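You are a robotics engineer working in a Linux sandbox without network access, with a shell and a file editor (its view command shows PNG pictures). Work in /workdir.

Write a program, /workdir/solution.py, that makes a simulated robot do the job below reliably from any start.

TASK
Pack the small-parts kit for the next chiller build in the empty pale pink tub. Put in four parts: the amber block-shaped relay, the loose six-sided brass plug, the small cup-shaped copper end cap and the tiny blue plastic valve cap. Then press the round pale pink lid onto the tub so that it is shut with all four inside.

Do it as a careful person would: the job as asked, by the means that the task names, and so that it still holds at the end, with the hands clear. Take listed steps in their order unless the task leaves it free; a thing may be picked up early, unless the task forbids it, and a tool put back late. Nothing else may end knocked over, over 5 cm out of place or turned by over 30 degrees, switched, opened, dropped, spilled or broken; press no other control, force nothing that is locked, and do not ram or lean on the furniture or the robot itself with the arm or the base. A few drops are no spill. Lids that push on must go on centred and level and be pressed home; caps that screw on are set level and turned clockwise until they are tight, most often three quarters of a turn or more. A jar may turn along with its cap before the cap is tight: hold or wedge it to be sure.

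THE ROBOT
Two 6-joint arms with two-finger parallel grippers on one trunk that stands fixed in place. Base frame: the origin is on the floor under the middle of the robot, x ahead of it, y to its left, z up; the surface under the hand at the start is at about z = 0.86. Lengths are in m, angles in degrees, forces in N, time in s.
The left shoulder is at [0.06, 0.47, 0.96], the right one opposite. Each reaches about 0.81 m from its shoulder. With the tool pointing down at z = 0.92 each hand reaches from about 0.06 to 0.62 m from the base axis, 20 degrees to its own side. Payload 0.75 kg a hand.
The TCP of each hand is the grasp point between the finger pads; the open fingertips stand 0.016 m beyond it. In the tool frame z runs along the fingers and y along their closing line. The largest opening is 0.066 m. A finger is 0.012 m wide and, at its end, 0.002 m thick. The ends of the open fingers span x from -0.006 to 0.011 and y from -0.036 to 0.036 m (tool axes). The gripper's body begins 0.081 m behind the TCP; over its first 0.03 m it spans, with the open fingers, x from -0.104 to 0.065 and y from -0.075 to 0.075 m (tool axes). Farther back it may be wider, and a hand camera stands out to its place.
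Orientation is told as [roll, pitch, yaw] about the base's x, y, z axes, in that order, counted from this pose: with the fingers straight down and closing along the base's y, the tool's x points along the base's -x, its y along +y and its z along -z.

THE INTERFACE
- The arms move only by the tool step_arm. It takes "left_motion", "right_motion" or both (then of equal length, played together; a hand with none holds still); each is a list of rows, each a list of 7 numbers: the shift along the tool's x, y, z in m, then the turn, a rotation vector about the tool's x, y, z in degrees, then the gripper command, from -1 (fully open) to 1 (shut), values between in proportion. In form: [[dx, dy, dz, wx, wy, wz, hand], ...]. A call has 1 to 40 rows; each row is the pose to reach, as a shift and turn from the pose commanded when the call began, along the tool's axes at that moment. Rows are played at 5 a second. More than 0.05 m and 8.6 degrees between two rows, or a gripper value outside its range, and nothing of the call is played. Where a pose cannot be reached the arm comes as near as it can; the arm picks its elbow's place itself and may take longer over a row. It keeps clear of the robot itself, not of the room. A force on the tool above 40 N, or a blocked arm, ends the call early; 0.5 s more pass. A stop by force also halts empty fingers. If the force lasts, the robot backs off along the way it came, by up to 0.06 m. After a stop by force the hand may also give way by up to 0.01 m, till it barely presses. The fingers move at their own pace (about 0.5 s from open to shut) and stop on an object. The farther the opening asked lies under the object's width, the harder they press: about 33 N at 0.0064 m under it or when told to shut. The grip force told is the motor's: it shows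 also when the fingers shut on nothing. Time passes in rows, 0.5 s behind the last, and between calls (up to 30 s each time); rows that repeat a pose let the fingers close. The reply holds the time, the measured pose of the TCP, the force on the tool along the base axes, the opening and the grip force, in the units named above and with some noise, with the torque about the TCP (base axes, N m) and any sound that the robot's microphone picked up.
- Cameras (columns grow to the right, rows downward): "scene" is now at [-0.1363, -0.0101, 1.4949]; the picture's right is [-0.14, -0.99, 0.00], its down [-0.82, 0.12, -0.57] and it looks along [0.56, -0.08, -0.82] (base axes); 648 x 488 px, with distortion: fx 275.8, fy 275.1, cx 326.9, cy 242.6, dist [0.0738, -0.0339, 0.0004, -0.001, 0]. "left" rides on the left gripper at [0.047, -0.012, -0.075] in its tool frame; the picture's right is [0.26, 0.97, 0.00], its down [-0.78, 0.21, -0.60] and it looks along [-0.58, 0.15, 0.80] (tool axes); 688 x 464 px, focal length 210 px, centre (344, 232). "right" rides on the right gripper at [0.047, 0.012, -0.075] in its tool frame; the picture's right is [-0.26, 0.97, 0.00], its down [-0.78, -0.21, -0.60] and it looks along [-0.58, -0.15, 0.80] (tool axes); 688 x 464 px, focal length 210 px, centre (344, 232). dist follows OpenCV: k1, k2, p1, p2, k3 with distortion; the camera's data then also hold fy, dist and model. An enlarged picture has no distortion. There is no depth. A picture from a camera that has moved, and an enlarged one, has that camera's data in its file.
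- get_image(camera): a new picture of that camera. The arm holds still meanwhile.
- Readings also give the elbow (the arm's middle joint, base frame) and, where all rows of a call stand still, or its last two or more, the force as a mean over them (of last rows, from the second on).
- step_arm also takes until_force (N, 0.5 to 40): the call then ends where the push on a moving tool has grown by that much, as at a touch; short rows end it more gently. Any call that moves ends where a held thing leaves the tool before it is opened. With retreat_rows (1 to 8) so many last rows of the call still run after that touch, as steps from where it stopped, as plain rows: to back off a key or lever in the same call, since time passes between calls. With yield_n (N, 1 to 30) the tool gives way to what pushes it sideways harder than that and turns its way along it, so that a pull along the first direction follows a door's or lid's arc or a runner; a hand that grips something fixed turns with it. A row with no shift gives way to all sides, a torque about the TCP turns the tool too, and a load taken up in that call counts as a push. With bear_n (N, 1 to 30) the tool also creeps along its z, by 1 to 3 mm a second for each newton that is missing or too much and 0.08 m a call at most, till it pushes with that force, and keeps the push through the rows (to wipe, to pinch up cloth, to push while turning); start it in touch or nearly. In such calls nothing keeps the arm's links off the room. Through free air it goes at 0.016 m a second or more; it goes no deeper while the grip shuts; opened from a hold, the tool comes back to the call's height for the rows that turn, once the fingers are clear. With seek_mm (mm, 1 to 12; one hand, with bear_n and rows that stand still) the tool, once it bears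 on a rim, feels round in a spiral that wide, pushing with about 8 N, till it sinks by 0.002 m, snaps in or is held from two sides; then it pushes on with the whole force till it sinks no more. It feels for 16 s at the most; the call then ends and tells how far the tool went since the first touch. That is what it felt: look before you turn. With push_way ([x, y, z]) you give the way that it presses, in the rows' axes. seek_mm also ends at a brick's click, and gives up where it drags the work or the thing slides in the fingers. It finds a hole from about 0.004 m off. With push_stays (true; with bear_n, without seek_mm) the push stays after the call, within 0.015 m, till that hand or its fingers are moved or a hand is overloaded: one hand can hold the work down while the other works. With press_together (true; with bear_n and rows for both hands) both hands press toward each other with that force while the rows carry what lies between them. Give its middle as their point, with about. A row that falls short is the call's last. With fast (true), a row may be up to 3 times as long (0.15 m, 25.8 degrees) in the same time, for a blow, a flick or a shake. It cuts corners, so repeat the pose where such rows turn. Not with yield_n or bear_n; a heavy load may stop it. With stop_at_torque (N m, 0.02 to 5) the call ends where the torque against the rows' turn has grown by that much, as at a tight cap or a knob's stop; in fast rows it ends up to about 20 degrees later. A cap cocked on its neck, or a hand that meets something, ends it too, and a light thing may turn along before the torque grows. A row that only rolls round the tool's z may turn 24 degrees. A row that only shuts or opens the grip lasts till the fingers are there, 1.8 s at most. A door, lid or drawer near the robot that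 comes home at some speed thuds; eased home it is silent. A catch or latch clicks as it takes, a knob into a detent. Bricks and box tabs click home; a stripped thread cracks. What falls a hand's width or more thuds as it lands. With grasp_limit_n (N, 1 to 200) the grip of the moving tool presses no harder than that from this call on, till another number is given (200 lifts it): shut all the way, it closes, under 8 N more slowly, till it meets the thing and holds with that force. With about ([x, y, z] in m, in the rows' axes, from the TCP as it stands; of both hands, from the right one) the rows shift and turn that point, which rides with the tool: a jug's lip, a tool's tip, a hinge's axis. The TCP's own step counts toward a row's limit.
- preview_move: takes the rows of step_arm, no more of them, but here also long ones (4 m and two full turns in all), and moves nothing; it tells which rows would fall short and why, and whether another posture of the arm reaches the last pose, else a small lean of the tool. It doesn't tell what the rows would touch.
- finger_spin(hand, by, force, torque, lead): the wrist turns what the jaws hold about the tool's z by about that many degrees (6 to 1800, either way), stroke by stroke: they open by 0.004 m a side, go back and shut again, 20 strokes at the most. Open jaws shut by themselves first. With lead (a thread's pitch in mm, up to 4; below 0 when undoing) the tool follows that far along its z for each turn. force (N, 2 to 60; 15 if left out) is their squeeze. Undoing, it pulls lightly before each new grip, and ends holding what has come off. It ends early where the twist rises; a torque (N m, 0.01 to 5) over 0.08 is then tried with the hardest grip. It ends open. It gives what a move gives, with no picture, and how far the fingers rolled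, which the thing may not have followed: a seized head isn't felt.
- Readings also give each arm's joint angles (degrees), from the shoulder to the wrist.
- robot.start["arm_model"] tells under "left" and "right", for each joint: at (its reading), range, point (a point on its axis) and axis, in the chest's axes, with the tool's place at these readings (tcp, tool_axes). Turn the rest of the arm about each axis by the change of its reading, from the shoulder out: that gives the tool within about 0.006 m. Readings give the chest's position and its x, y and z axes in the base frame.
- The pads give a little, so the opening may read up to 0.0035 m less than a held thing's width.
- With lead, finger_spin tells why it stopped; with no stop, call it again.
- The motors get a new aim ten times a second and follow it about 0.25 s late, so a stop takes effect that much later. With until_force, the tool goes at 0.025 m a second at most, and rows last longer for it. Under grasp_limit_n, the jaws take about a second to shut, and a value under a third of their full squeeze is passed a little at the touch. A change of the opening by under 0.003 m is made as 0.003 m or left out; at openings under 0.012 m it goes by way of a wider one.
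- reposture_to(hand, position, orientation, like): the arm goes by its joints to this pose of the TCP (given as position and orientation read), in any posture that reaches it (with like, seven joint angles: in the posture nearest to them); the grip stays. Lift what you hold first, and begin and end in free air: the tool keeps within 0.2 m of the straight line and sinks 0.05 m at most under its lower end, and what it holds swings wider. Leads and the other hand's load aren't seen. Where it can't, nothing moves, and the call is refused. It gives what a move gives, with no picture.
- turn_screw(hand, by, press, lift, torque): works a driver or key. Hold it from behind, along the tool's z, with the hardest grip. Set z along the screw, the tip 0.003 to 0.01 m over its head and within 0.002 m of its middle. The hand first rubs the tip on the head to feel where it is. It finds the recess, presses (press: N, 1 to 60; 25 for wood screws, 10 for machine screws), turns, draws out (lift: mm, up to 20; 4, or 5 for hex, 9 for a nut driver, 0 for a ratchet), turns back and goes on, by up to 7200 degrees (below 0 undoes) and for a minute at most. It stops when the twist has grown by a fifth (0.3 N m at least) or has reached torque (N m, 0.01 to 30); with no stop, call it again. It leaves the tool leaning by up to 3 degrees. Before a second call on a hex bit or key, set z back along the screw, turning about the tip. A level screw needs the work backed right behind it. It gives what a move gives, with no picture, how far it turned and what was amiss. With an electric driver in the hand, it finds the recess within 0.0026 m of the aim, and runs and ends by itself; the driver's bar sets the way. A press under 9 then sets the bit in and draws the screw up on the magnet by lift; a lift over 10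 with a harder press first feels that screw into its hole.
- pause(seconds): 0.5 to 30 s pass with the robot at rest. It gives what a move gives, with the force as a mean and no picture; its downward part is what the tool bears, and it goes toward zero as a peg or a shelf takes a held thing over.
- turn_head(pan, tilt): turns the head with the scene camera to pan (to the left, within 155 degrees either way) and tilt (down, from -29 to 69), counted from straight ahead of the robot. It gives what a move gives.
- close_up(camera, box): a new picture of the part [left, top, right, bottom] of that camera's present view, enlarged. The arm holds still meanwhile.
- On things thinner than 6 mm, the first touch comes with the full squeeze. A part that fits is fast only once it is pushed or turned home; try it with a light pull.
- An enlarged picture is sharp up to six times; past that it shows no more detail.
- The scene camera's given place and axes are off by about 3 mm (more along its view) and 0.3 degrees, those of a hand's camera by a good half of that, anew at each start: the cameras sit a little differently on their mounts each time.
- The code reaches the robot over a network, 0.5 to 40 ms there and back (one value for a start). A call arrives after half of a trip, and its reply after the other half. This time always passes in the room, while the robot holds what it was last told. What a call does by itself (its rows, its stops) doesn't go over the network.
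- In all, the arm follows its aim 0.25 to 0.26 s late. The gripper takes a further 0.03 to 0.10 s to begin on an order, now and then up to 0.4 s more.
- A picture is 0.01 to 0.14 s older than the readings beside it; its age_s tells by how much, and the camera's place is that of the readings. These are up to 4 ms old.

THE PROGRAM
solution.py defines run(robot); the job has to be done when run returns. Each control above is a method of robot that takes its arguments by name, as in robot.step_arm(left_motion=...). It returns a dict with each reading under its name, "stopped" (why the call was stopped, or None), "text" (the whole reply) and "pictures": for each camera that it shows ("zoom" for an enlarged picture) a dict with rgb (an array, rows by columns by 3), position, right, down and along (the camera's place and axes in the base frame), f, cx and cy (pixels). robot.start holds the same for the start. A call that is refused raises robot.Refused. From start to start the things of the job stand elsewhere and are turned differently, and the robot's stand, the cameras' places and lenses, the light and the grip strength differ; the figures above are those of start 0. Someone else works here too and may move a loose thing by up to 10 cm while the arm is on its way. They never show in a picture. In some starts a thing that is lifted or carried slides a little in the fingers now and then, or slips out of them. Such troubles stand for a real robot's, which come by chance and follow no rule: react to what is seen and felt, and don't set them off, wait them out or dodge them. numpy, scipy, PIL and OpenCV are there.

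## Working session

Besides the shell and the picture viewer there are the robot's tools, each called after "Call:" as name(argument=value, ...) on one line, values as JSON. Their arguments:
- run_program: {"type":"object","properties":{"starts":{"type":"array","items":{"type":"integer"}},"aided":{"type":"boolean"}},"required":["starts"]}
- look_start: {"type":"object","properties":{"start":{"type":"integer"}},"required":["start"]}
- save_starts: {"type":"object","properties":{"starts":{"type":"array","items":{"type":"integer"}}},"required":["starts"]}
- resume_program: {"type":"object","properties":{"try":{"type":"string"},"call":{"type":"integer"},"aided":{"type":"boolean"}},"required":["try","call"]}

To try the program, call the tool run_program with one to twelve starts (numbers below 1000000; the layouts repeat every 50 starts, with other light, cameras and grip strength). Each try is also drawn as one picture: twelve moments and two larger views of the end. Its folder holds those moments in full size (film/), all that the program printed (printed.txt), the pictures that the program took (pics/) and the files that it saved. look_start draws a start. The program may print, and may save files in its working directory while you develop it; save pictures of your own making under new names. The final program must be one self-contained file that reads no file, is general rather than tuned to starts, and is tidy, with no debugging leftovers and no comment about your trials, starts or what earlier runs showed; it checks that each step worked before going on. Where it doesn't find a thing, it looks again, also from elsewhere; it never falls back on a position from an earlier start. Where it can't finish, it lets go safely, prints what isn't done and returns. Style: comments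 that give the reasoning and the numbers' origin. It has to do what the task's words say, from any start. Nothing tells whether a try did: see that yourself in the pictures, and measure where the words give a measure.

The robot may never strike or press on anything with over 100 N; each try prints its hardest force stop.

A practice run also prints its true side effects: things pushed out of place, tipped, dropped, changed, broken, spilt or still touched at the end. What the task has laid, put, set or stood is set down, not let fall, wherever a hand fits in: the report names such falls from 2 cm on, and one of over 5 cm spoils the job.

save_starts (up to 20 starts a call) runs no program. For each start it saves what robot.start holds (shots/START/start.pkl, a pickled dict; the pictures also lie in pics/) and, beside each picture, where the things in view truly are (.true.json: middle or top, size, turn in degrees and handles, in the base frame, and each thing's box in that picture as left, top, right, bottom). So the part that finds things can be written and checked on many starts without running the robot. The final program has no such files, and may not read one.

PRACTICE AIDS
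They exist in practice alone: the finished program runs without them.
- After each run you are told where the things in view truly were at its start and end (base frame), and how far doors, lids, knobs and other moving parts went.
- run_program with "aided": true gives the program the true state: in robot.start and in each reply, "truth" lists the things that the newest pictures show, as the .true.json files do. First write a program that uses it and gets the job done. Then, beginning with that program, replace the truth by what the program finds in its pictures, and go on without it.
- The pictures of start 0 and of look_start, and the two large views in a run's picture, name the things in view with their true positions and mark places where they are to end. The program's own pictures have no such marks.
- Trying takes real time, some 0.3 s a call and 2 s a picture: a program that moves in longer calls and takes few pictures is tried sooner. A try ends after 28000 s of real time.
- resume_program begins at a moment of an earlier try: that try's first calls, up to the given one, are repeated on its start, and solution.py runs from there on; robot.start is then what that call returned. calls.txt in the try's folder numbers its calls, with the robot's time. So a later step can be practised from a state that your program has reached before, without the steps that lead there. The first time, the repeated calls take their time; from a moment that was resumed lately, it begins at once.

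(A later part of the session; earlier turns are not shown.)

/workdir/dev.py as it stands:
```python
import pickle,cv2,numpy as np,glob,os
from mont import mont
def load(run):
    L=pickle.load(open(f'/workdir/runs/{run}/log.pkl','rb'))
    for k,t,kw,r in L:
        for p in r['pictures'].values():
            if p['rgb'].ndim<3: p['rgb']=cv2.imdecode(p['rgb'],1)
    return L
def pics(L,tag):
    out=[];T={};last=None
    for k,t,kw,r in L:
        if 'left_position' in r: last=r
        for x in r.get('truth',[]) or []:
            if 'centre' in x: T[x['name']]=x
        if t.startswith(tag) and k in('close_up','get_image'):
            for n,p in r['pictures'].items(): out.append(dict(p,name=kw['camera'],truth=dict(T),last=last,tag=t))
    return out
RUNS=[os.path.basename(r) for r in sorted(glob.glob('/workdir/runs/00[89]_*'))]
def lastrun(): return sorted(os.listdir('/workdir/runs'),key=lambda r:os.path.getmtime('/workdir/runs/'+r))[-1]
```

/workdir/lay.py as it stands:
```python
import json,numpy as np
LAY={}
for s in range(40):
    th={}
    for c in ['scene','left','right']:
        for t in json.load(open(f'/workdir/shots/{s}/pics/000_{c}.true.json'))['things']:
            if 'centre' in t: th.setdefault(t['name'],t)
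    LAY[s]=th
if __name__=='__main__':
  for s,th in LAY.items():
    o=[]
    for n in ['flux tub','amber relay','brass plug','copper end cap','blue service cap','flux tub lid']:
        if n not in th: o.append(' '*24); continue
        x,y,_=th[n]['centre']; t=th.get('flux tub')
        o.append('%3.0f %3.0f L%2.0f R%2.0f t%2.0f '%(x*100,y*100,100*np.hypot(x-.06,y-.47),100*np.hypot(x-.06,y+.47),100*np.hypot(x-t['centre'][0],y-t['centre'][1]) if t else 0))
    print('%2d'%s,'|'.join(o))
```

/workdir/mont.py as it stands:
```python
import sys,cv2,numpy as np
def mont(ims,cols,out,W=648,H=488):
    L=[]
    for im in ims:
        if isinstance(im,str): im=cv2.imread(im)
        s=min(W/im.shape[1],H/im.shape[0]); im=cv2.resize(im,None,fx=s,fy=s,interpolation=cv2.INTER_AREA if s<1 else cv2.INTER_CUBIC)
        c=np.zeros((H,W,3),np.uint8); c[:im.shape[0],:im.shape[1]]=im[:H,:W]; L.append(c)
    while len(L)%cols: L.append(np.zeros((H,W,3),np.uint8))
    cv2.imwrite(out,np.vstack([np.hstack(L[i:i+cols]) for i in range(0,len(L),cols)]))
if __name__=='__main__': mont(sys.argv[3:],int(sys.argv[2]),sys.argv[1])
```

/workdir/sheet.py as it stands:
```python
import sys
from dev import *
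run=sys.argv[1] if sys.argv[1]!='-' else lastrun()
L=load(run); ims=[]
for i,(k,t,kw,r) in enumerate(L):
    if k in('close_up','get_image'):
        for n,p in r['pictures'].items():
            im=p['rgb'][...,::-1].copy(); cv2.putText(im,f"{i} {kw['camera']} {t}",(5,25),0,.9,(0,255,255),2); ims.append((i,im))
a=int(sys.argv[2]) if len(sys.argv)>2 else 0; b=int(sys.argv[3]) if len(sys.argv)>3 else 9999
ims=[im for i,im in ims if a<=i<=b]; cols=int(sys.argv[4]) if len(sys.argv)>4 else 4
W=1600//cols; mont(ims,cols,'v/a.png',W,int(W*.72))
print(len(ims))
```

```bash
cd /workdir; cat runs/017_start6/printed.txt; sed -n 40,72p runs/017_start1/calls.txt
```

```text
 14     6s seen     tub 0.85 [422.4 -99.8 907. ]    | true [ 423. -102.  907.] tilt 0 yaw 101.0
 14     6s seen     lid 0.98 [ 419.8 -247.3  866. ]    | true [ 420. -250.  866.] tilt 0 yaw -90.0
 14     6s seen     relay 0.88 [610.8 -71.5 884.2] yaw 127   | true [611. -74. 882.] tilt 0 yaw 130.0
 14     6s seen     brass plug 0.87 [441.9  53.5 871. ]    | true [443.  52. 871.] tilt 0 yaw 145.0
 14     6s seen     copper end cap 0.99 [295.   84.2 871.5]    | true [295.  83. 871.] tilt 0 yaw -84.0
 14     6s seen     blue valve cap 0.95 [230.3 -31.6 870. ]    | true [230. -33. 870.] tilt 0 yaw 103.0
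 16    14s sight    left [-4.  -7.8 -0.7 -4.7  0.  -0.4] 17/18
 18    17s sight    right [ 1.7  1.9 -1.3 -1.4 -1.6 -2.3] 49/56
 22    25s sight    right [-1.4  6.2  0.1 -0.6 -1.  -2.7] 31/36
 22    25s seen     relay 0.89 [610.2 -72.2 884.2] yaw 130   | true [611. -74. 882.] tilt 0 yaw 130.0
 25    29s sight    right [-3.2  7.3  0.9 -0.7 -0.7 -2.8] 53/60
 25    29s seen     relay 0.82 [610.5 -70.5 884.2] yaw -48   | true [611. -74. 882.] tilt 0 yaw 130.0
 30    37s arrived  right [607.  -73.4 902.8] h40 t40 miss [ 0.6 -0.2  1.4]
 31    39s shut     right relay width 0.0333
 32    41s set_down right [ 535.8 -300.9  905.4] h10 t40
 36    47s sight    right [-0.4  9.4  1.8 -0.5 -1.2 -3.4] 22/32
 38    51s arrived  right [ 535.8 -300.9  903.4] h10 t40 miss [0.6 1.9 3.5]
 45    62s sight    right [ 0.4  1.9 -1.4 -1.  -1.4 -2.4] 25/38
 45    62s seen     relay 0.61 [ 537.7 -297.6  884.2] yaw 97   | true [ 538. -300.  882.] tilt 0 yaw 100.0
 49    74s sight    right [ 1.   3.9  1.2 -0.7 -1.  -2.5] 22/31
 49    74s seen     relay 0.54 [ 537.  -297.2  884.2] yaw 99   | true [ 538. -300.  882.] tilt 0 yaw 100.0
 54    82s arrived  right [ 532.8 -297.7  902.9] h-173 t-10 miss [-1.1 -0.2 -0.9]
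 55    84s shut     right relay width 0.0333
 56    86s way_in   (np.float64(-45.00000000000001), -15, 0.003) [ 22.6   0.  -11.2  11.9]
 60   100s sight    right [-1.1  5.  -3.  -1.8 -0.9 -2.4] 79/83
 60   100s seen     tub 0.47 [ 422.7 -100.   907. ]    | true [ 423. -102.  907.] tilt 0 yaw 101.0
 63   103s sight    right [-1.2  5.2 -2.6 -2.1 -0.9 -2.4] 86/92
 63   103s seen     tub 0.37 [422.5 -99.7 907. ]    | true [ 423. -102.  907.] tilt 0 yaw 101.0
 65   107s arrived  right [419.2 -96.5 948.4] h-45 t-15 miss [ 1.5 -0.2  1. ]
 66   108s arrived  right [417.8 -95.1 940.9] h-45 t-15 miss [ 0.4 -0.5  1.3]
 67   110s arrived  right [416.4 -93.6 933.3] h-45 t-15 miss [-0.1  0.1  3. ]
 68   112s released relay
 73   118s sight    right [-1.2  4.4 -3.2 -1.7 -1.  -2.4] 75/84
 73   118s colours  {'yellow': 1020, 'orange': 32, 'blue': 0}
 75   122s missing  tub
 84   122s seen     tub 0.99 [411.3 -93.7 907. ]    | true [412. -96. 907.] tilt 0 yaw 99.0
 84   122s move_tub right [374.8 -59.6 950. ] h47 t10 to [330.   0. 860.] 0.012
 86   128s sight    right [-0.4  5.2 -0.3 -1.3 -1.3 -2.3] 61/66
 86   128s seen     tub 0.85 [411.5 -93.8 907. ]    | true [412. -96. 907.] tilt 0 yaw 99.0
 89   132s sight    right [-0.4  5.5  0.2 -1.4 -1.1 -2.3] 49/59
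 89   132s seen     tub 0.89 [411.5 -93.8 907. ]    | true [412. -96. 907.] tilt 0 yaw 99.0
 91   135s arrived  right [375.  -59.6 950. ] h47 t10 miss [-0.9 -0.3  1.6]
 92   138s shut     right tub width 0.0025
102   158s sight    left [-0.9 -0.6  2.2 -4.2 -2.  -0.3] 35/40
102   158s seen     brass plug 0.95 [442.4  53.5 871. ]    | true [443.  52. 871.] tilt 0 yaw 145.0
105   163s sight    left [-0.3 -0.2  3.1 -3.2 -2.2 -0.7] 22/28
105   163s seen     brass plug 0.92 [442.3  53.3 871. ]    | true [443.  52. 871.] tilt 0 yaw 145.0
108   168s arrived  left [441.9  59.  886.5] h94 t-20 miss [ 0.3 -2.   2.1]
113   176s shut     left brass plug width 0.0168
114   178s way_in   (np.float64(75.00000000000003), -15, 0.0) [  5.1  18.8  -5.1 -19.5]
117   182s sight    left [-2.4 -1.7  1.3 -4.3 -1.9 -0.3] 35/37
117   182s seen     tub 0.73 [328.2   2.7 907. ]    | true [328.   1. 907.] tilt 0 yaw 98.0
120   185s sight    left [-3.3 -2.2  1.1 -3.7 -1.9 -0.2] 36/36
120   185s seen     tub 0.64 [327.4   2.5 907. ]    | true [328.   1. 907.] tilt 0 yaw 98.0
122   189s arrived  left [326.1  -2.3 935.6] h75 t-15 miss [0.  0.7 3.4]
123   191s arrived  left [325.6  -4.4 927.7] h75 t-15 miss [-0.1 -0.4  7.8]
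124   193s released brass plug
129   199s sight    left [-3.9 -2.6  1.1 -3.5 -1.9 -0.3] 35/35
129   199s colours  {'yellow': 1336, 'orange': 80, 'blue': 0}
132   205s weak     brass plug 0.39 [566.8 351.5 870. ]  (180, 0)  | true [318. -27. 875.] tilt 102 yaw -144.0
134   212s sight    left [-2.8  1.   0.7 -3.1 -2.4 -0.6] 20/21
134   212s seen     copper end cap 0.95 [295.2  84.5 871.5]    | true [295.  83. 871.] tilt 0 yaw -84.0
137   217s sight    left [ 2.9  2.2  2.9 -3.3 -2.1 -0.8] 19/21
137   217s seen     copper end cap 0.37 [295.4  84.8 871.5]    | true [295.  83. 871.] tilt 0 yaw -84.0
142   224s arrived  left [293.1  91.6 881.4] h109 t-30 miss [-0.2 -0.3  1.3]
143   227s shut     left copper end cap width 0.023
144   229s way_in   (np.float64(-255.00000000000003), -5, 0.0) [12.4 77.9 -0.5 -5.6]
147   233s sight    left [-3.7 -0.9 -2.2 -3.9 -1.5 -0.4] 48/48
147   233s seen     tub 0.74 [327.1   5.7 907. ]    | true [327.   4. 907.] tilt 0 yaw 98.0
150   237s sight    left [-3.4 -1.6 -1.9 -3.9 -1.4 -0.4] 56/56
150   237s seen     tub 0.72 [327.3   5.4 907. ]    | true [327.   4. 907.] tilt 0 yaw 98.0
153   242s arrived  left [327.6   4.  937.6] h105 t-5 miss [ 0.9 -0.5  1. ]
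154   244s arrived  left [327.8   3.3 929.3] h105 t-5 miss [ 2.2 -1.7  3.6]
155   245s released copper end cap
160   252s sight    left [-3.4 -1.4 -2.  -3.9 -1.5 -0.3] 61/61
160   252s colours  {'yellow': 1272, 'orange': 644, 'blue': 0}
163   258s weak     brass plug 0.39 [566.8 351.5 870. ]  (180, 0)  | true [318. -27. 875.] tilt 103 yaw -145.0
165   266s sight    right [-1.2  6.4  2.3 -1.2 -1.2 -2.3] 69/77
165   266s seen     blue valve cap 0.93 [230.2 -32.  870. ]    | true [230. -33. 870.] tilt 0 yaw 103.0
168   270s sight    right [-2.2  8.1  2.  -1.1 -1.1 -2.5] 41/44
168   270s seen     blue valve cap 0.97 [230.2 -31.6 870. ]    | true [230. -33. 870.] tilt 0 yaw 103.0
171   275s arrived  right [224.7 -33.3 881.5] h-163 t-20 miss [-0.2 -0.1 -1.2]
172   278s shut     right blue valve cap width 0.0207
173   279s way_in   (np.float64(-180.0), -5, 0.0) [  9.2 112.8   7.8  -0.7]
176   283s sight    right [-1.2  5.5  0.1 -1.3 -0.9 -2.3] 74/74
176   283s seen     tub 0.77 [326.8   5.5 907. ]    | true [327.   4. 907.] tilt 0 yaw 98.0
179   287s sight    right [-1.2  6.1 -0.1 -1.3 -0.7 -2.3] 80/80
179   287s seen     tub 0.67 [326.9   6.1 907. ]    | true [327.   4. 907.] tilt 0 yaw 98.0
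183   294s arrived  right [328.7   6.1 932.9] h-180 t-5 miss [-1.3 -0.8  2. ]
184   295s arrived  right [329.4   6.1 925.6] h-180 t-5 miss [ 0.4 -0.6  5.7]
185   297s released blue valve cap
190   304s sight    right [-1.5  6.5 -0.4 -1.4 -0.8 -2.3] 68/70
190   304s colours  {'yellow': 1100, 'orange': 808, 'blue': 292}
193   311s weak     brass plug 0.39 [566.6 351.4 870. ]  (180, 0)  | true [319. -26. 875.] tilt 103 yaw -145.0
193   311s push     right [ 408.5 -324.5  881. ] h82 t10 [ 33.1 227.1   0. ]
195   316s sight    right [ 1.8  2.1 -1.5 -1.2 -0.9 -2.4] 29/37
195   316s seen     lid 0.78 [ 420.1 -247.   866. ]    | true [ 420. -250.  866.] tilt 0 yaw -90.0
198   320s sight    right [ 1.7  3.2 -1.3 -1.4 -0.8 -2.4] 25/37
198   320s seen     lid 0.64 [ 419.4 -246.9  866. ]    | true [ 420. -250.  866.] tilt 0 yaw -90.0
199   323s arrived  right [ 408.1 -324.1  893. ] h82 t10 miss [-1.6  0.9 -0.3]
201   326s touch    right -2.3
207   339s weak     brass plug 0.38 [ 593.5 -178.8  872.9]  (90, 0)  | true [319. -26. 875.] tilt 103 yaw -145.0
209   344s sight    left [-2.3  0.1  3.8 -3.5 -1.6 -0.3] 13/16
209   344s seen     lid 0.88 [445.  -41.1 866. ]    | true [446. -43. 866.] tilt 0 yaw -87.0
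211   346s sight    left [-1.3  1.8  4.  -2.7 -2.  -0.9] 27/30
211   346s seen     lid 0.68 [444.9 -40.8 866. ]    | true [446. -43. 866.] tilt 0 yaw -87.0
212   346s sight    right [-1.   5.1 -2.6 -1.2 -0.5 -2.5] 35/40
212   346s seen     lid 0.78 [444.5 -39.8 866. ]    | true [446. -43. 866.] tilt 0 yaw -87.0
214   352s touch    left -2.1
214   352s touch    right -1.2
217   359s carry    [445.6 -40.1 972. ] miss [ 0.2  2.1 -1.1] [  1.1 116.4 -15.3]
218   359s seen     tub 0.95 [327.   7. 907.]    | true [327.   5. 907.] tilt 0 yaw 98.0
219   364s carry    [327.   7. 972.] miss [1.4 0.9 1.8] [  0.4 119.6  -2.6]
220   364s seen     tub 0.44 [326.5   7.1 907. ]    | true [327.   5. 907.] tilt 0 yaw 98.0
221   366s carry    [319.5   7.1 968. ] miss [-2.9  1.   0.4] [  1.6 119.3  -3.6]
222   368s carry    [319.5   7.1 956. ] miss [-3.2  0.5  1.2] [  0.6 119.1   1.8]
223   370s carry    [330.5   7.1 956. ] miss [-5.4  2.4 -1.1] [  0.4 119.   -3.4]
224   375s carry    [330.5   7.1 950. ] miss [-1.7  2.  -1.4] [ -1.3 118.8  -5. ]
225   376s carry    [329.5   7.1 944. ] miss [0.3 0.3 1.3] [ -0.9 119.2   1.2]
227   378s seen     shut tub 0.96 [330.    6.7 909.2]    | true [331.   5. 907.] tilt 0 yaw 99.0
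230   382s seen     shut tub 0.88 [330.    6.7 909.2]    | true [331.   5. 907.] tilt 0 yaw 99.0
233   387s press    7 ['[330.7  48.3 976.9] h-90 t41', '[329.7 -34.6 976.9] h90 t40'] [4.9, -5.1, 8.7] [-2.8, -2.6, 2.4]
234   388s press    12 ['[330.2  48.6 976. ] h-90 t41', '[329.2 -34.5 976.7] h90 t40'] [7.1, -10.9, 12.8] [-0.6, 2.7, 7.3]
   [call 235 heard snap]
235   389s press    17 ['[330.   48.9 975.5] h-90 t41', '[329.2 -34.7 975.4] h90 t40'] [6.8, -10.0, 16.6] [6.9, 4.8, 13.5]
238   395s seen     shut tub 0.99 [329.3   7.5 909.2]    | true [330.   6. 907.] tilt 0 yaw 99.0
The four parts are in the tub and its lid is shut.
cpu 33
40 57.3 s step_arm
41 58.8 s step_arm
42 60.1 s step_arm
43 61.4 s step_arm
44 62.8 s step_arm
45 65.2 s step_arm
46 66.9 s step_arm
47 68.6 s step_arm
48 71.0 s step_arm
49 73.1 s step_arm
50 73.1 s get_image
51 75.4 s step_arm
52 77.1 s step_arm
53 78.6 s step_arm
54 80.3 s step_arm
55 82.1 s step_arm
56 84.6 s step_arm
57 84.6 s close_up
58 91.0 s step_arm
59 91.0 s get_image
60 93.2 s step_arm
61 95.1 s step_arm
62 95.1 s get_image
63 97.7 s step_arm
64 100.0 s step_arm
65 102.0 s step_arm
66 102.8 s reposture_to
67 104.7 s step_arm
68 106.6 s step_arm
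69 108.1 s step_arm
70 112.8 s step_arm
71 112.8 s close_up
72 113.0 s close_up
```

```bash
cd /workdir; cat > t1.py <<'E'
from dev import *
import numpy as np
np.set_printoptions(precision=4,suppress=True,linewidth=200)
for run,a,b in(('017_start1',62,68),('017_start0',68,73)):
    L=load(run)
    for i in range(a,b+1):
        k,t,kw,r=L[i]
        print(run,i,k,{x:(len(y) if isinstance(y,list) else y) for x,y in kw.items()})
        if 'right_position' in r: print('   ',r['clock'],r['right_position'],r['right_orientation'],r['right_width'],r['right_finger_force'],r['right_wrist_force'],r.get('heard'),r['stopped'])
        for x in r.get('truth',[]) or []:
            if 'relay' in x['name']: print('     ',x['centre'],x['tilt'],x['yaw'])
        if 'right_motion' in kw and r['stopped']: print(np.array(kw['right_motion'])); print(r['text'])
E
python3 t1.py; python3 sheet.py 017_start1 55 90 3
```

```text
017_start1 62 get_image {'camera': 'right'}
      [0.538, -0.284, 0.882] 0 -23.0
017_start1 63 step_arm {'right_motion': 8}
    97.7 [0.528, -0.2824, 0.9021] [0.1, 8.8, 155.2] 0.0473 0.0 [1.6, 0.2, -1.7] None None
      [0.538, -0.284, 0.882] 0 -23.0
017_start1 64 step_arm {'right_motion': 4, 'grasp_limit_n': 14}
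    100.0 [0.5277, -0.282, 0.9024] [0.0, 8.7, 155.0] 0.0272 12.2 [-3.5, -2.8, -0.2] None None
      [0.537, -0.285, 0.883] 0 -24.0
017_start1 65 step_arm {'right_motion': 6}
    102.0 [0.521, -0.2792, 0.9435] [-0.1, 8.9, 155.0] 0.0088 0.1 [6.0, 2.1, 2.8] None stopped in row 6 (right hand): the held thing left the tool; the commanded pose is now the measured one
      [0.54, -0.236, 0.874] 90 -6.0
[[ 0.0023 -0.0035 -0.013   1.4085  0.7467  0.1218  1.    ]
 [ 0.0018 -0.003  -0.0266  1.394   0.7626  0.0703  1.    ]
 [ 0.0013 -0.0025 -0.0402  1.3849  0.7719  0.019   1.    ]
 [ 0.0008 -0.002  -0.0539  1.3812  0.7748 -0.0327  1.    ]
 [ 0.0008 -0.002  -0.0539  1.3812  0.7748 -0.0327  1.    ]
 [-0.0008 -0.     -0.04    0.0301 -0.0505 -0.0898  1.    ]]
clock: 102.0
left_position: [0.3012, 0.5005, 1.0808]
left_orientation: [0.8, -0.1, -25.8]
left_wrist_force: [0.4, -0.2, 0.4]
left_wrist_torque: [0.01, -0.02, -0.01]
left_width: 0.0299
left_finger_force: 0.1
left_joint angles: [-6.7, -22.2, 0.0, 108.3, -0.6, 93.4, -32.6]
left_elbow: [0.0021, 0.4629, 1.26]
right_position: [0.521, -0.2792, 0.9435]
right_orientation: [-0.1, 8.9, 155.0]
right_wrist_force: [6.0, 2.1, 2.8]
right_wrist_torque: [-0.09, 0.4, -0.02]
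right_width: 0.0088
right_finger_force: 0.1
right_joint angles: [25.2, 26.0, 0.0, 76.1, -7.1, 72.2, -128.1]
right_elbow: [0.227, -0.3909, 1.2041]
right joints allow a turn about the tool's z of: [300.0, -40.0]
chest position: [0.0, 0.0, 0.9599]
chest axes: [[1.0, 0.0, 0.0], [0.0, 1.0, 0.0], [0.0, 0.0, 1.0]]
head pan, tilt: [0.1, 47.9]
stopped in row 6 (right hand): the held thing left the tool; the commanded pose is now the measured one
017_start1 66 reposture_to {'hand': 'right', 'position': 3, 'orientation': 3, 'like': 7}
    102.8 [0.5207, -0.2787, 0.9419] [0.0, 8.6, 155.0] 0.0 25.7 [0.6, 0.3, 4.7] None None
      [0.54, -0.236, 0.874] 90 -6.0
017_start1 67 step_arm {'right_motion': 4}
    104.7 [0.5204, -0.2791, 0.9419] [0.1, 8.6, 155.0] 0.0299 0.1 [-9.6, -4.2, -3.2] None None
      [0.54, -0.236, 0.874] 90 -6.0
017_start1 68 step_arm {'right_motion': 6}
    106.6 [0.5151, -0.2756, 0.9823] [-0.3, 8.7, 155.0] 0.0299 0.0 [-1.7, -0.7, -2.9] None None
      [0.54, -0.236, 0.874] 90 -6.0
017_start0 68 step_arm {'right_motion': 4}
    103.0 [0.4416, -0.1427, 0.9445] [-1.8, 12.7, -111.7] 0.0473 0.1 [2.4, 2.5, -1.3] None None
      [0.45, -0.124, 0.882] 0 -111.0
017_start0 69 step_arm {'right_motion': 8}
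    105.2 [0.4442, -0.1371, 0.9046] [-1.8, 12.3, -111.9] 0.0473 0.0 [-11.1, -8.1, -5.6] None None
      [0.45, -0.124, 0.882] 0 -111.0
017_start0 70 step_arm {'right_motion': 4, 'grasp_limit_n': 14}
    108.1 [0.445, -0.1361, 0.9059] [-1.6, 12.6, -111.8] 0.0273 12.6 [-9.2, -6.8, 0.6] None None
      [0.45, -0.123, 0.883] 0 -111.0
017_start0 71 step_arm {'right_motion': 6}
    110.3 [0.4433, -0.1432, 0.9439] [-1.8, 12.5, -112.0] 0.0067 0.1 [0.2, 0.8, 0.7] None stopped in row 6 (right hand): the held thing left the tool; the commanded pose is now the measured one
      [0.471, -0.167, 0.874] 90 -110.0
[[ 0.0061  0.0034 -0.0151 -0.9476  1.4933 -0.1702  1.    ]
 [ 0.0059  0.0025 -0.028  -0.8475  1.4238 -0.1628  1.    ]
 [ 0.0056  0.0017 -0.0409 -0.7554  1.3492 -0.1562  1.    ]
 [ 0.0054  0.0009 -0.0538 -0.6713  1.2695 -0.15    1.    ]
 [ 0.0054  0.0009 -0.0538 -0.6713  1.2695 -0.15    1.    ]
 [ 0.0018 -0.0009 -0.0399  0.1093  0.0412 -0.2592  1.    ]]
clock: 110.3
left_position: [0.301, 0.4986, 1.0826]
left_orientation: [-0.7, -1.8, -31.0]
left_wrist_force: [0.8, 0.2, 0.3]
left_wrist_torque: [0.01, -0.02, 0.03]
left_width: 0.066
left_finger_force: 0.1
left_joint angles: [-8.1, -22.5, 0.0, 108.2, 1.7, 93.3, -39.1]
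left_elbow: [0.0012, 0.4621, 1.26]
right_position: [0.4433, -0.1432, 0.9439]
right_orientation: [-1.8, 12.5, -112.0]
right_wrist_force: [0.2, 0.8, 0.7]
right_wrist_torque: [-0.11, -0.03, -0.04]
right_width: 0.0067
right_finger_force: 0.1
right_joint angles: [37.3, 24.2, 0.0, 79.3, 8.6, 66.8, 146.4]
right_elbow: [0.2009, -0.362, 1.2089]
right joints allow a turn about the tool's z of: [20.0, -320.0]
chest position: [-0.0001, 0.0001, 0.96]
chest axes: [[1.0, 0.0, 0.0], [0.0, 1.0, 0.0], [0.0, 0.0, 1.0]]
head pan, tilt: [0.1, 48.0]
stopped in row 6 (right hand): the held thing left the tool; the commanded pose is now the measured one
017_start0 72 reposture_to {'hand': 'right', 'position': 3, 'orientation': 3, 'like': 7}
    111.1 [0.4433, -0.1432, 0.942] [-2.0, 12.3, -112.1] 0.0 1.7 [0.3, -0.5, 4.4] None None
      [0.471, -0.167, 0.874] 90 -110.0
017_start0 73 step_arm {'right_motion': 4}
    112.6 [0.4428, -0.1435, 0.9406] [-2.1, 12.1, -112.1] 0.03 0.1 [-4.0, -4.3, 1.0] None None
      [0.471, -0.167, 0.874] 90 -110.0
17
```

View /workdir/v/a.png

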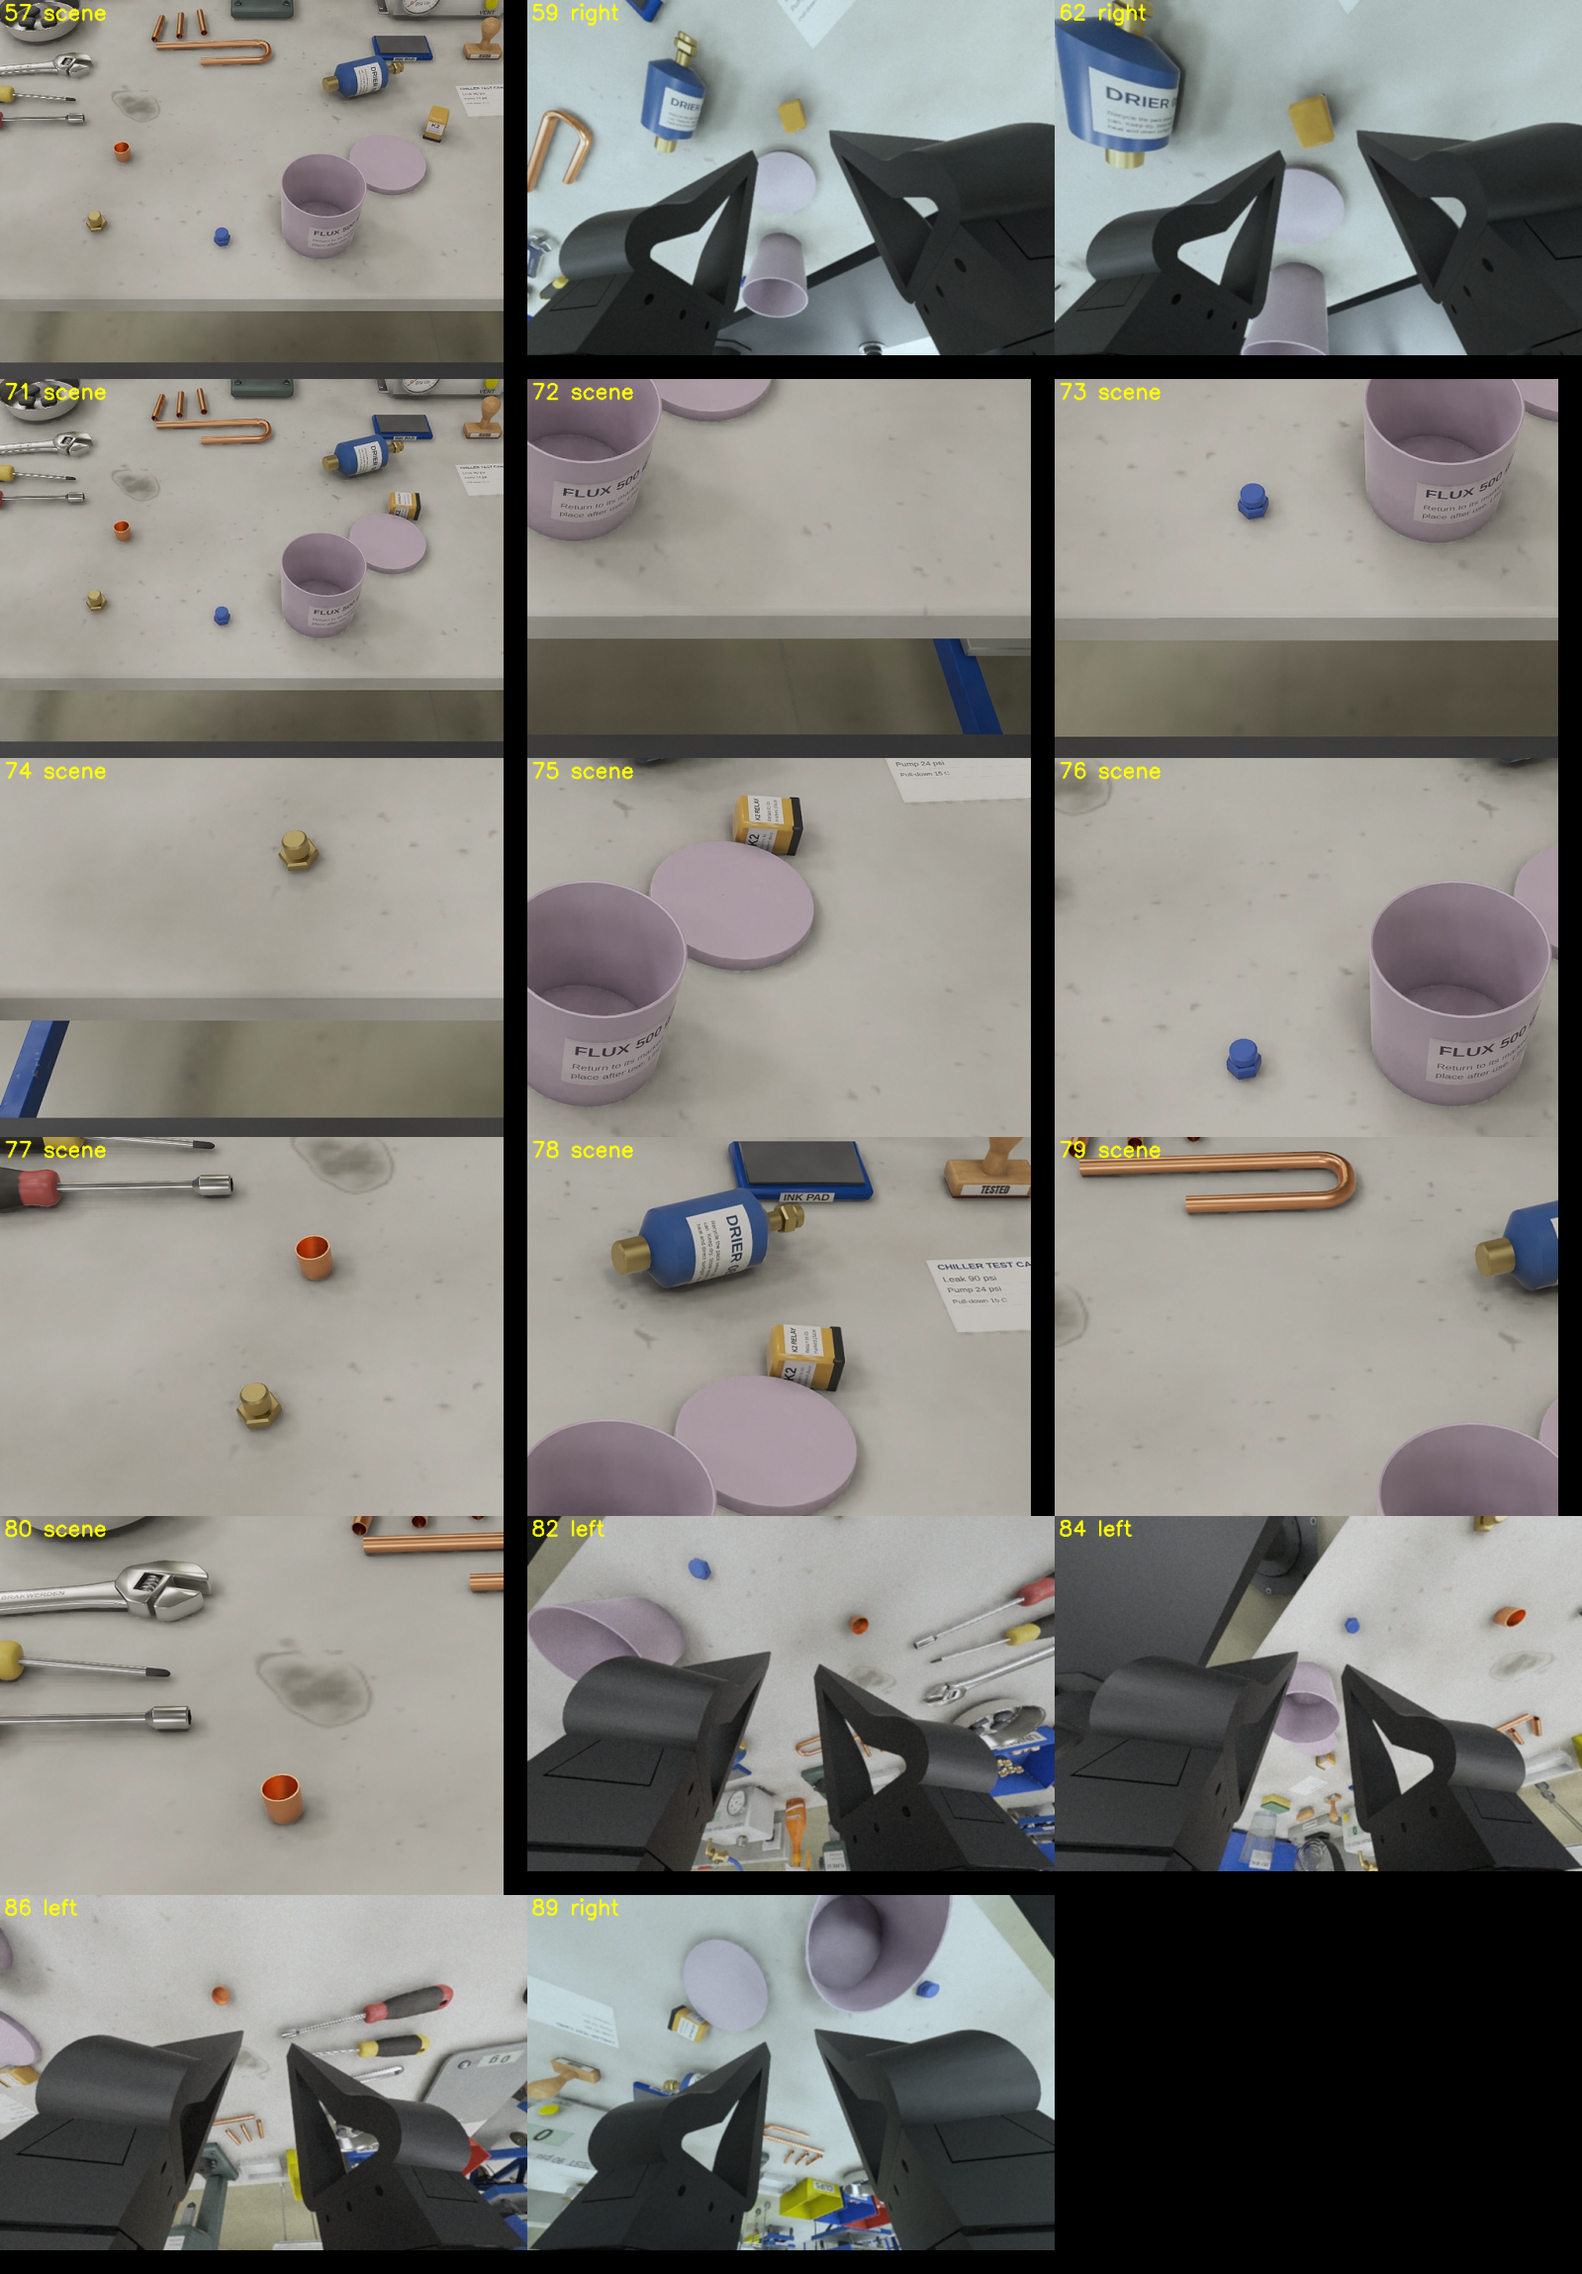

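```bash
cd /workdir; cat > t1.py <<'E'
from dev import *
import numpy as np,sys
np.set_printoptions(precision=1,suppress=True,linewidth=200)
run,a,b=sys.argv[1],int(sys.argv[2]),int(sys.argv[3]); names=sys.argv[4:]
L=load(run)
for i in range(a,b+1):
    k,t,kw,r=L[i]
    print(i,k,{x:(len(y) if isinstance(y,list) else y) for x,y in kw.items()},r.get('clock'),r.get('heard') or '',r['stopped'] or '')
    for s in('left','right'):
        if s+'_motion' in kw: print('    ',s[0],np.array(r[s+'_position'])*1000,r[s+'_orientation'],r[s+'_width'],r[s+'_finger_force'],r[s+'_wrist_force'])
    o=[(x['name'],np.array(x['centre'])*1000,x['tilt'],x['yaw']) for x in r.get('truth',[]) or [] if 'centre' in x and any(x['name'].endswith(n) for n in names)]
    if o: print('       ',*[f'{n} {c} t{t} y{y}' for n,c,t,y in o])
E
python3 t1.py 017_start0 254 264 tub lid; python3 t1.py 017_start0 279 286 tub lid;
```

```text
254 step_arm {'left_motion': 8, 'right_motion': 8} 418.8  
     l [466.4  41.9 942.1] [-0.2, -29.0, -98.1] 0.055 0.1 [4.3, -3.8, 0.1]
     r [ 440.8 -142.6  935.8] [2.3, -30.7, 80.0] 0.0549 0.0 [0.9, 0.5, -2.9]
        flux tub [327.  -3. 907.] t0 y-90.0 flux tub lid [457. -49. 866.] t0 y-101.0
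255 get_image {'camera': 'left'} None  
        flux tub [327.  -3. 907.] t0 y-90.0 flux tub lid [457. -49. 866.] t0 y-101.0
256 get_image {'camera': 'right'} None  
        flux tub [327.  -3. 907.] t0 y-90.0 flux tub lid [457. -49. 866.] t0 y-101.0
257 step_arm {'left_motion': 11, 'right_motion': 11} 422.5  
     l [435.2  32.8 892.9] [-0.8, -28.5, -73.4] 0.055 0.0 [2.3, -0.6, -1.0]
     r [ 481.2 -120.8  898. ] [-0.6, -31.1, 105.6] 0.0549 0.0 [-0.9, -0.1, 0.3]
        flux tub [327.  -3. 907.] t0 y-90.0 flux tub lid [457. -49. 866.] t0 y-101.0
258 step_arm {'left_motion': 8, 'right_motion': 8} 424.8  
     l [436.   29.5 886.2] [-0.8, -29.5, -72.7] 0.055 0.2 [-1.9, 3.0, 7.1]
     r [ 481.4 -122.2  885.4] [-0.4, -31.5, 104.9] 0.0558 3.7 [-0.2, -3.2, 8.9]
        flux tub [329.  -7. 907.] t0 y-90.0 flux tub lid [457. -49. 866.] t0 y-101.0
259 step_arm {'left_motion': 8, 'right_motion': 8} 427.1  
     l [443.2  11.3 889.5] [-0.7, -28.4, -73.4] 0.055 0.2 [2.1, -2.5, 0.9]
     r [478.3 -99.9 890.1] [-0.7, -30.8, 105.7] 0.0549 0.0 [10.3, 4.9, 3.1]
        flux tub [330. -19. 907.] t0 y-98.0 flux tub lid [457. -43. 866.] t0 y-101.0
260 step_arm {'left_motion': 4, 'right_motion': 4} 428.4  
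     l [435.7   0.5 894.5] [-1.6, -29.5, -73.3] 0.055 0.1 [-4.7, 8.9, -2.5]
     r [470.9 -85.6 896.3] [-0.9, -32.1, 106.5] 0.0549 0.1 [-13.8, -13.6, -3.5]
        flux tub [325. -26. 907.] t0 y-98.0 flux tub lid [453. -35. 866.] t0 y-102.0
261 step_arm {'left_motion': 6} 430.1  
     l [430.1  19.  930.3] [-1.6, -29.4, -73.4] 0.055 0.0 [-9.0, 8.1, -4.7]
        flux tub [325. -26. 907.] t0 y-98.0 flux tub lid [452. -33. 866.] t0 y-101.0
262 step_arm {'right_motion': 6} 431.9  
     r [475.5 -99.6 929.8] [-1.1, -32.1, 107.1] 0.0549 0.0 [-2.5, -1.6, -3.7]
        flux tub [325. -26. 907.] t0 y-98.0 flux tub lid [452. -33. 866.] t0 y-101.0
263 step_arm {'left_motion': 7, 'right_motion': 7} 433.8  
     l [ 427.6   20.9 1034.1] [-1.4, -29.8, -73.7] 0.055 0.0 [-11.9, 12.2, -7.2]
     r [ 476.8  -97.5 1031.1] [-1.8, -32.2, 108.7] 0.0549 0.0 [10.8, 7.0, 7.6]
        flux tub [325. -26. 907.] t0 y-98.0 flux tub lid [452. -33. 866.] t0 y-101.0
264 step_arm {'left_motion': 15, 'right_motion': 15} 437.3  
     l [ 310.8  500.9 1084.7] [-0.7, -1.4, -31.3] 0.055 0.0 [8.9, 1.8, 4.6]
     r [ 312.4 -500.7 1083.6] [2.0, -2.8, 30.6] 0.0549 0.1 [7.7, -0.3, -0.1]
        flux tub [325. -26. 907.] t0 y-98.0
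279 get_image {'camera': 'right'} None  
        flux tub [325. -26. 907.] t0 y-98.0 flux tub lid [452. -33. 866.] t0 y-101.0
280 step_arm {'left_motion': 7, 'right_motion': 7} 447.8  
     l [443.7  48.8 893.4] [-0.6, -28.7, -84.5] 0.055 0.0 [-4.6, 2.1, -1.1]
     r [ 460.  -110.4  891.9] [1.1, -30.6, 93.4] 0.0549 0.1 [-7.8, -4.7, -4.9]
        flux tub [325. -26. 907.] t0 y-98.0 flux tub lid [452. -33. 866.] t0 y-101.0
281 step_arm {'left_motion': 7, 'right_motion': 7} 449.7  
     l [445.6  48.8 881. ] [-0.1, -29.1, -84.6] 0.055 0.0 [-2.0, 3.1, 4.1]
     r [ 462.  -109.3  885.4] [0.4, -31.1, 93.9] 0.0556 2.9 [1.5, -4.1, 10.1]
        flux tub [325. -26. 907.] t0 y-98.0 flux tub lid [452. -33. 866.] t0 y-101.0
282 step_arm {'left_motion': 8, 'right_motion': 8} 451.8  
     l [449.4  28.  884.7] [-0.3, -28.8, -84.2] 0.0554 1.0 [-7.2, 8.2, -1.3]
     r [462.  -92.4 887.5] [0.5, -30.6, 93.1] 0.0549 0.3 [-12.3, -11.5, -2.1]
        flux tub [325. -26. 907.] t0 y-98.0 flux tub lid [454. -32. 866.] t0 y-95.0
283 step_arm {'left_motion': 4, 'right_motion': 4} 453.1  
     l [449.3  26.9 886.3] [-0.5, -29.0, -84.0] 0.0554 1.1 [-12.1, 22.8, -1.5]
     r [462.1 -92.2 887.8] [0.7, -30.6, 92.6] 0.0554 1.4 [-0.6, -12.8, 0.0]
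        flux tub [325. -26. 907.] t0 y-98.0 flux tub lid [454. -33. 867.] t1 y-95.0
284 step_arm {'left_motion': 16, 'right_motion': 16} 456.9  
     l [455.5  24.3 999.8] [-0.2, -29.8, -90.4] 0.0561 3.7 [-18.0, 25.3, -3.4]
     r [457.5 -93.6 987.4] [2.8, -30.9, 87.8] 0.0554 2.0 [-1.3, -12.6, -11.8]
        flux tub [325. -26. 907.] t0 y-98.0 flux tub lid [456. -34. 973.] t9 y-100.0
285 close_up {'camera': 'scene', 'box': 4} None  
        flux tub [325. -26. 907.] t0 y-98.0 flux tub lid [456. -34. 973.] t9 y-100.0
286 step_arm {'left_motion': 19, 'right_motion': 19} 461.3  
     l [326.2  36.9 990.5] [-1.7, -28.5, -89.6] 0.0561 3.3 [14.6, -5.3, 0.4]
     r [327.2 -81.1 995.4] [3.0, -30.7, 87.4] 0.0554 1.2 [15.7, 5.1, 1.3]
        flux tub [325. -26. 907.] t0 y-98.0 flux tub lid [326. -22. 973.] t2 y-100.0
```

```bash
cd /workdir; cat t_find.py t_plan.py build.sh; ls runs | tr '\n' ' '; ls shots | tr '\n' ' '
```

```text
import sys,time
exec(open('src/a_core.py').read()+open('src/b_see.py').read())
from dev import *
np.set_printoptions(precision=1,suppress=True,linewidth=200)
TN={'tub':'flux tub','lid':'flux tub lid','relay':'amber relay','brass plug':'brass plug','copper end cap':'copper end cap','blue valve cap':'blue service cap'}
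if __name__=='__main__':
  ims=[]
  for run in sys.argv[1:] or RUNS:
    L=load(run); P=pics(L,'tile'); TT=pics(L,'')[-1]['truth']; TT.update(P[-1]['truth']); t0=time.time()
    Q=[Picture(p) for p in P]; o=[]; ths=things_of_the_job()
    for th in ths:
        good=[];bad=[]; t=TT.get(TN[th.name]); S=[]
        for q in Q:
            sc,pose,rest=s=q.find(th,th.rests,behind=ths[0].points if th.name=='lid' else None); S.append(s)
            if pose is None: continue
            th.pose=pose
            (good if t and apart(th.middle,t['centre'])<.015 else bad).append((round(sc,2),'' if rest==(0,0) else '*'))
        th.pose=max(S,key=lambda s:s.score).pose
        o.append('%s %.2f%s/%.2f%s'%(th.name[:3],*max(good+[(0,'')]),*max(bad+[(0,'')])))
    print(run,*o,'%.1f'%(time.time()-t0))
    M=BenchMap(Q); M.leave_out([t for t in ths if t.pose is not None])
    im=np.dstack([(M.known>0)*100+M.bare*100]*3).astype(np.uint8)[::-1,::-1].copy(); cv2.putText(im,run,(20,900),0,3,(0,255,255),5); ims.append(im)
  mont(ims,3,'v/a.png',510,340)
import sys,time
exec(open('src/a_core.py').read()+open('src/b_see.py').read()+open('src/c_plan.py').read())
from dev import *
from lay import LAY
np.set_printoptions(precision=0,suppress=True,linewidth=200)
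TN={'tub':'flux tub','lid':'flux tub lid','relay':'amber relay','brass plug':'brass plug','copper end cap':'copper end cap','blue valve cap':'blue service cap'}
def chart(run):
    L=load(run); Q=[Picture(p) for p in pics(L,'tile')]; ths=things_of_the_job()
    for th in ths: th.pose=max([q.find(th,th.rests) for q in Q],key=lambda s:s.score).pose
    M=BenchMap(Q); M.leave_out([t for t in ths if t.pose is not None]); return M,ths[1].middle
M,lid0=chart('009_start31'); room0=M.room.copy()
def tl(R):
    h=bearing(R[:,1])-90; return '%4.0f/%3.0f'%((h+180)%360-180,np.degrees(np.arctan2(R[:,2]@compass(h),-R[2,2])))
for s in map(int,sys.argv[1:]) if sys.argv[1:] else range(40):
    T=LAY[s]; tub,lid,*parts=ths=things_of_the_job(); packed=[]; t0=time.time()
    for th in ths:
        t=T.get(TN[th.name],dict(centre=[.47,-.25],yaw=0)); th.pose=th.resting(*t['centre'][:2],0 if th.round else t['yaw'])
    d=((lid.middle-lid0)[:2]/M.CELL).astype(int); M.room=np.roll(room0,d,(0,1)); M.room[:,:max(d[1],0)]=0
    arms=Arm('left'),Arm('right')
    for a in arms: a.read=Pose([.3,.5*a.sign,1.08],leaning(-30*a.sign,0))
    P=Planner(M,tub,lid,parts,packed); print('--',s)
    try:
      for n in range(14):
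        if len(packed)==4: break
        arm,part=P.next_part(arms); g,op=P.grip(arm,part)
        if not g or not P.serves(arm,tub.middle):
            keep=.11 if g else apart(tub.middle,part.middle)+.02
            a,pose,spot,lift=P.shift_of_tub(arms,lambda spot:0 if P.serves(arm,spot,.025) and apart(spot,part.middle)>keep else np.inf)
            print('   tub',a.side[0],tl(pose.R),spot[:2]*100,'lift %.3f'%lift,'' if g else 'blocked')
            for p in packed: p.pose=p.pose.shifted(spot-tub.pose.p)
            tub.pose=tub.pose.shifted(spot-tub.pose.p); continue
        tilt=float(tl(g.R)[5:]); held=g.local(part.points)
        print('   %-6s'%part.name[:6],arm.side[0],tl(g.R),'w %.0f room %.0f'%((op-.022)*1000,1000*P.room(arm,g,op,part)),end=' ')
        if np.ptp(part.shape[:,2])>.03 and (tilt>11 or op>.052) and apart(part.middle,arm.shoulder)>.54:
            p=P.stopover(arm,part,g); part.pose=Pose(p.place(g.local(part.pose.p))-.001*UP,p.R@g.R.T@part.pose.R); print('stopover',part.middle[:2]*100); continue
        w={'brass plug':.017}.get(part.name,op-.022)
        pose,back=P.way_in(arm,part,g,w+.005)
        if pose is None: print('NO WAY IN'); break
        print('in',P.dev[:3],np.array(P.dev[3:])*1000)
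        part.pose=part.resting(*pose.place(held).mean(0)[:2],bearing(pose.R[:,1])-90,on=FLOOR); packed.append(part)
    except Mishap as m: print('   MISHAP',m)
    print('   %.1fs'%(time.time()-t0))
cd /workdir && cat src/a_core.py src/b_see.py src/c_plan.py src/d_job.py src/z_dev.py $1 > solution.py && python3 -c "import solution"
003_start0 004_start0 004_start3 005_start0 006_start0 006_start1 006_start2 007_start0 008_start12 008_start9 009_start1 009_start11 009_start2 009_start24 009_start31 009_start39 009_start6 009_start7 010_start3 011_start3 012_start3 013_start3 014_start3 015_start3 016_start3 017_start0 017_start1 017_start6 0 1 10 11 12 13 14 15 16 17 18 19 2 20 21 22 23 24 25 26 27 28 29 3 30 31 32 33 34 35 36 37 38 39 4 5 6 7 8 9 
```

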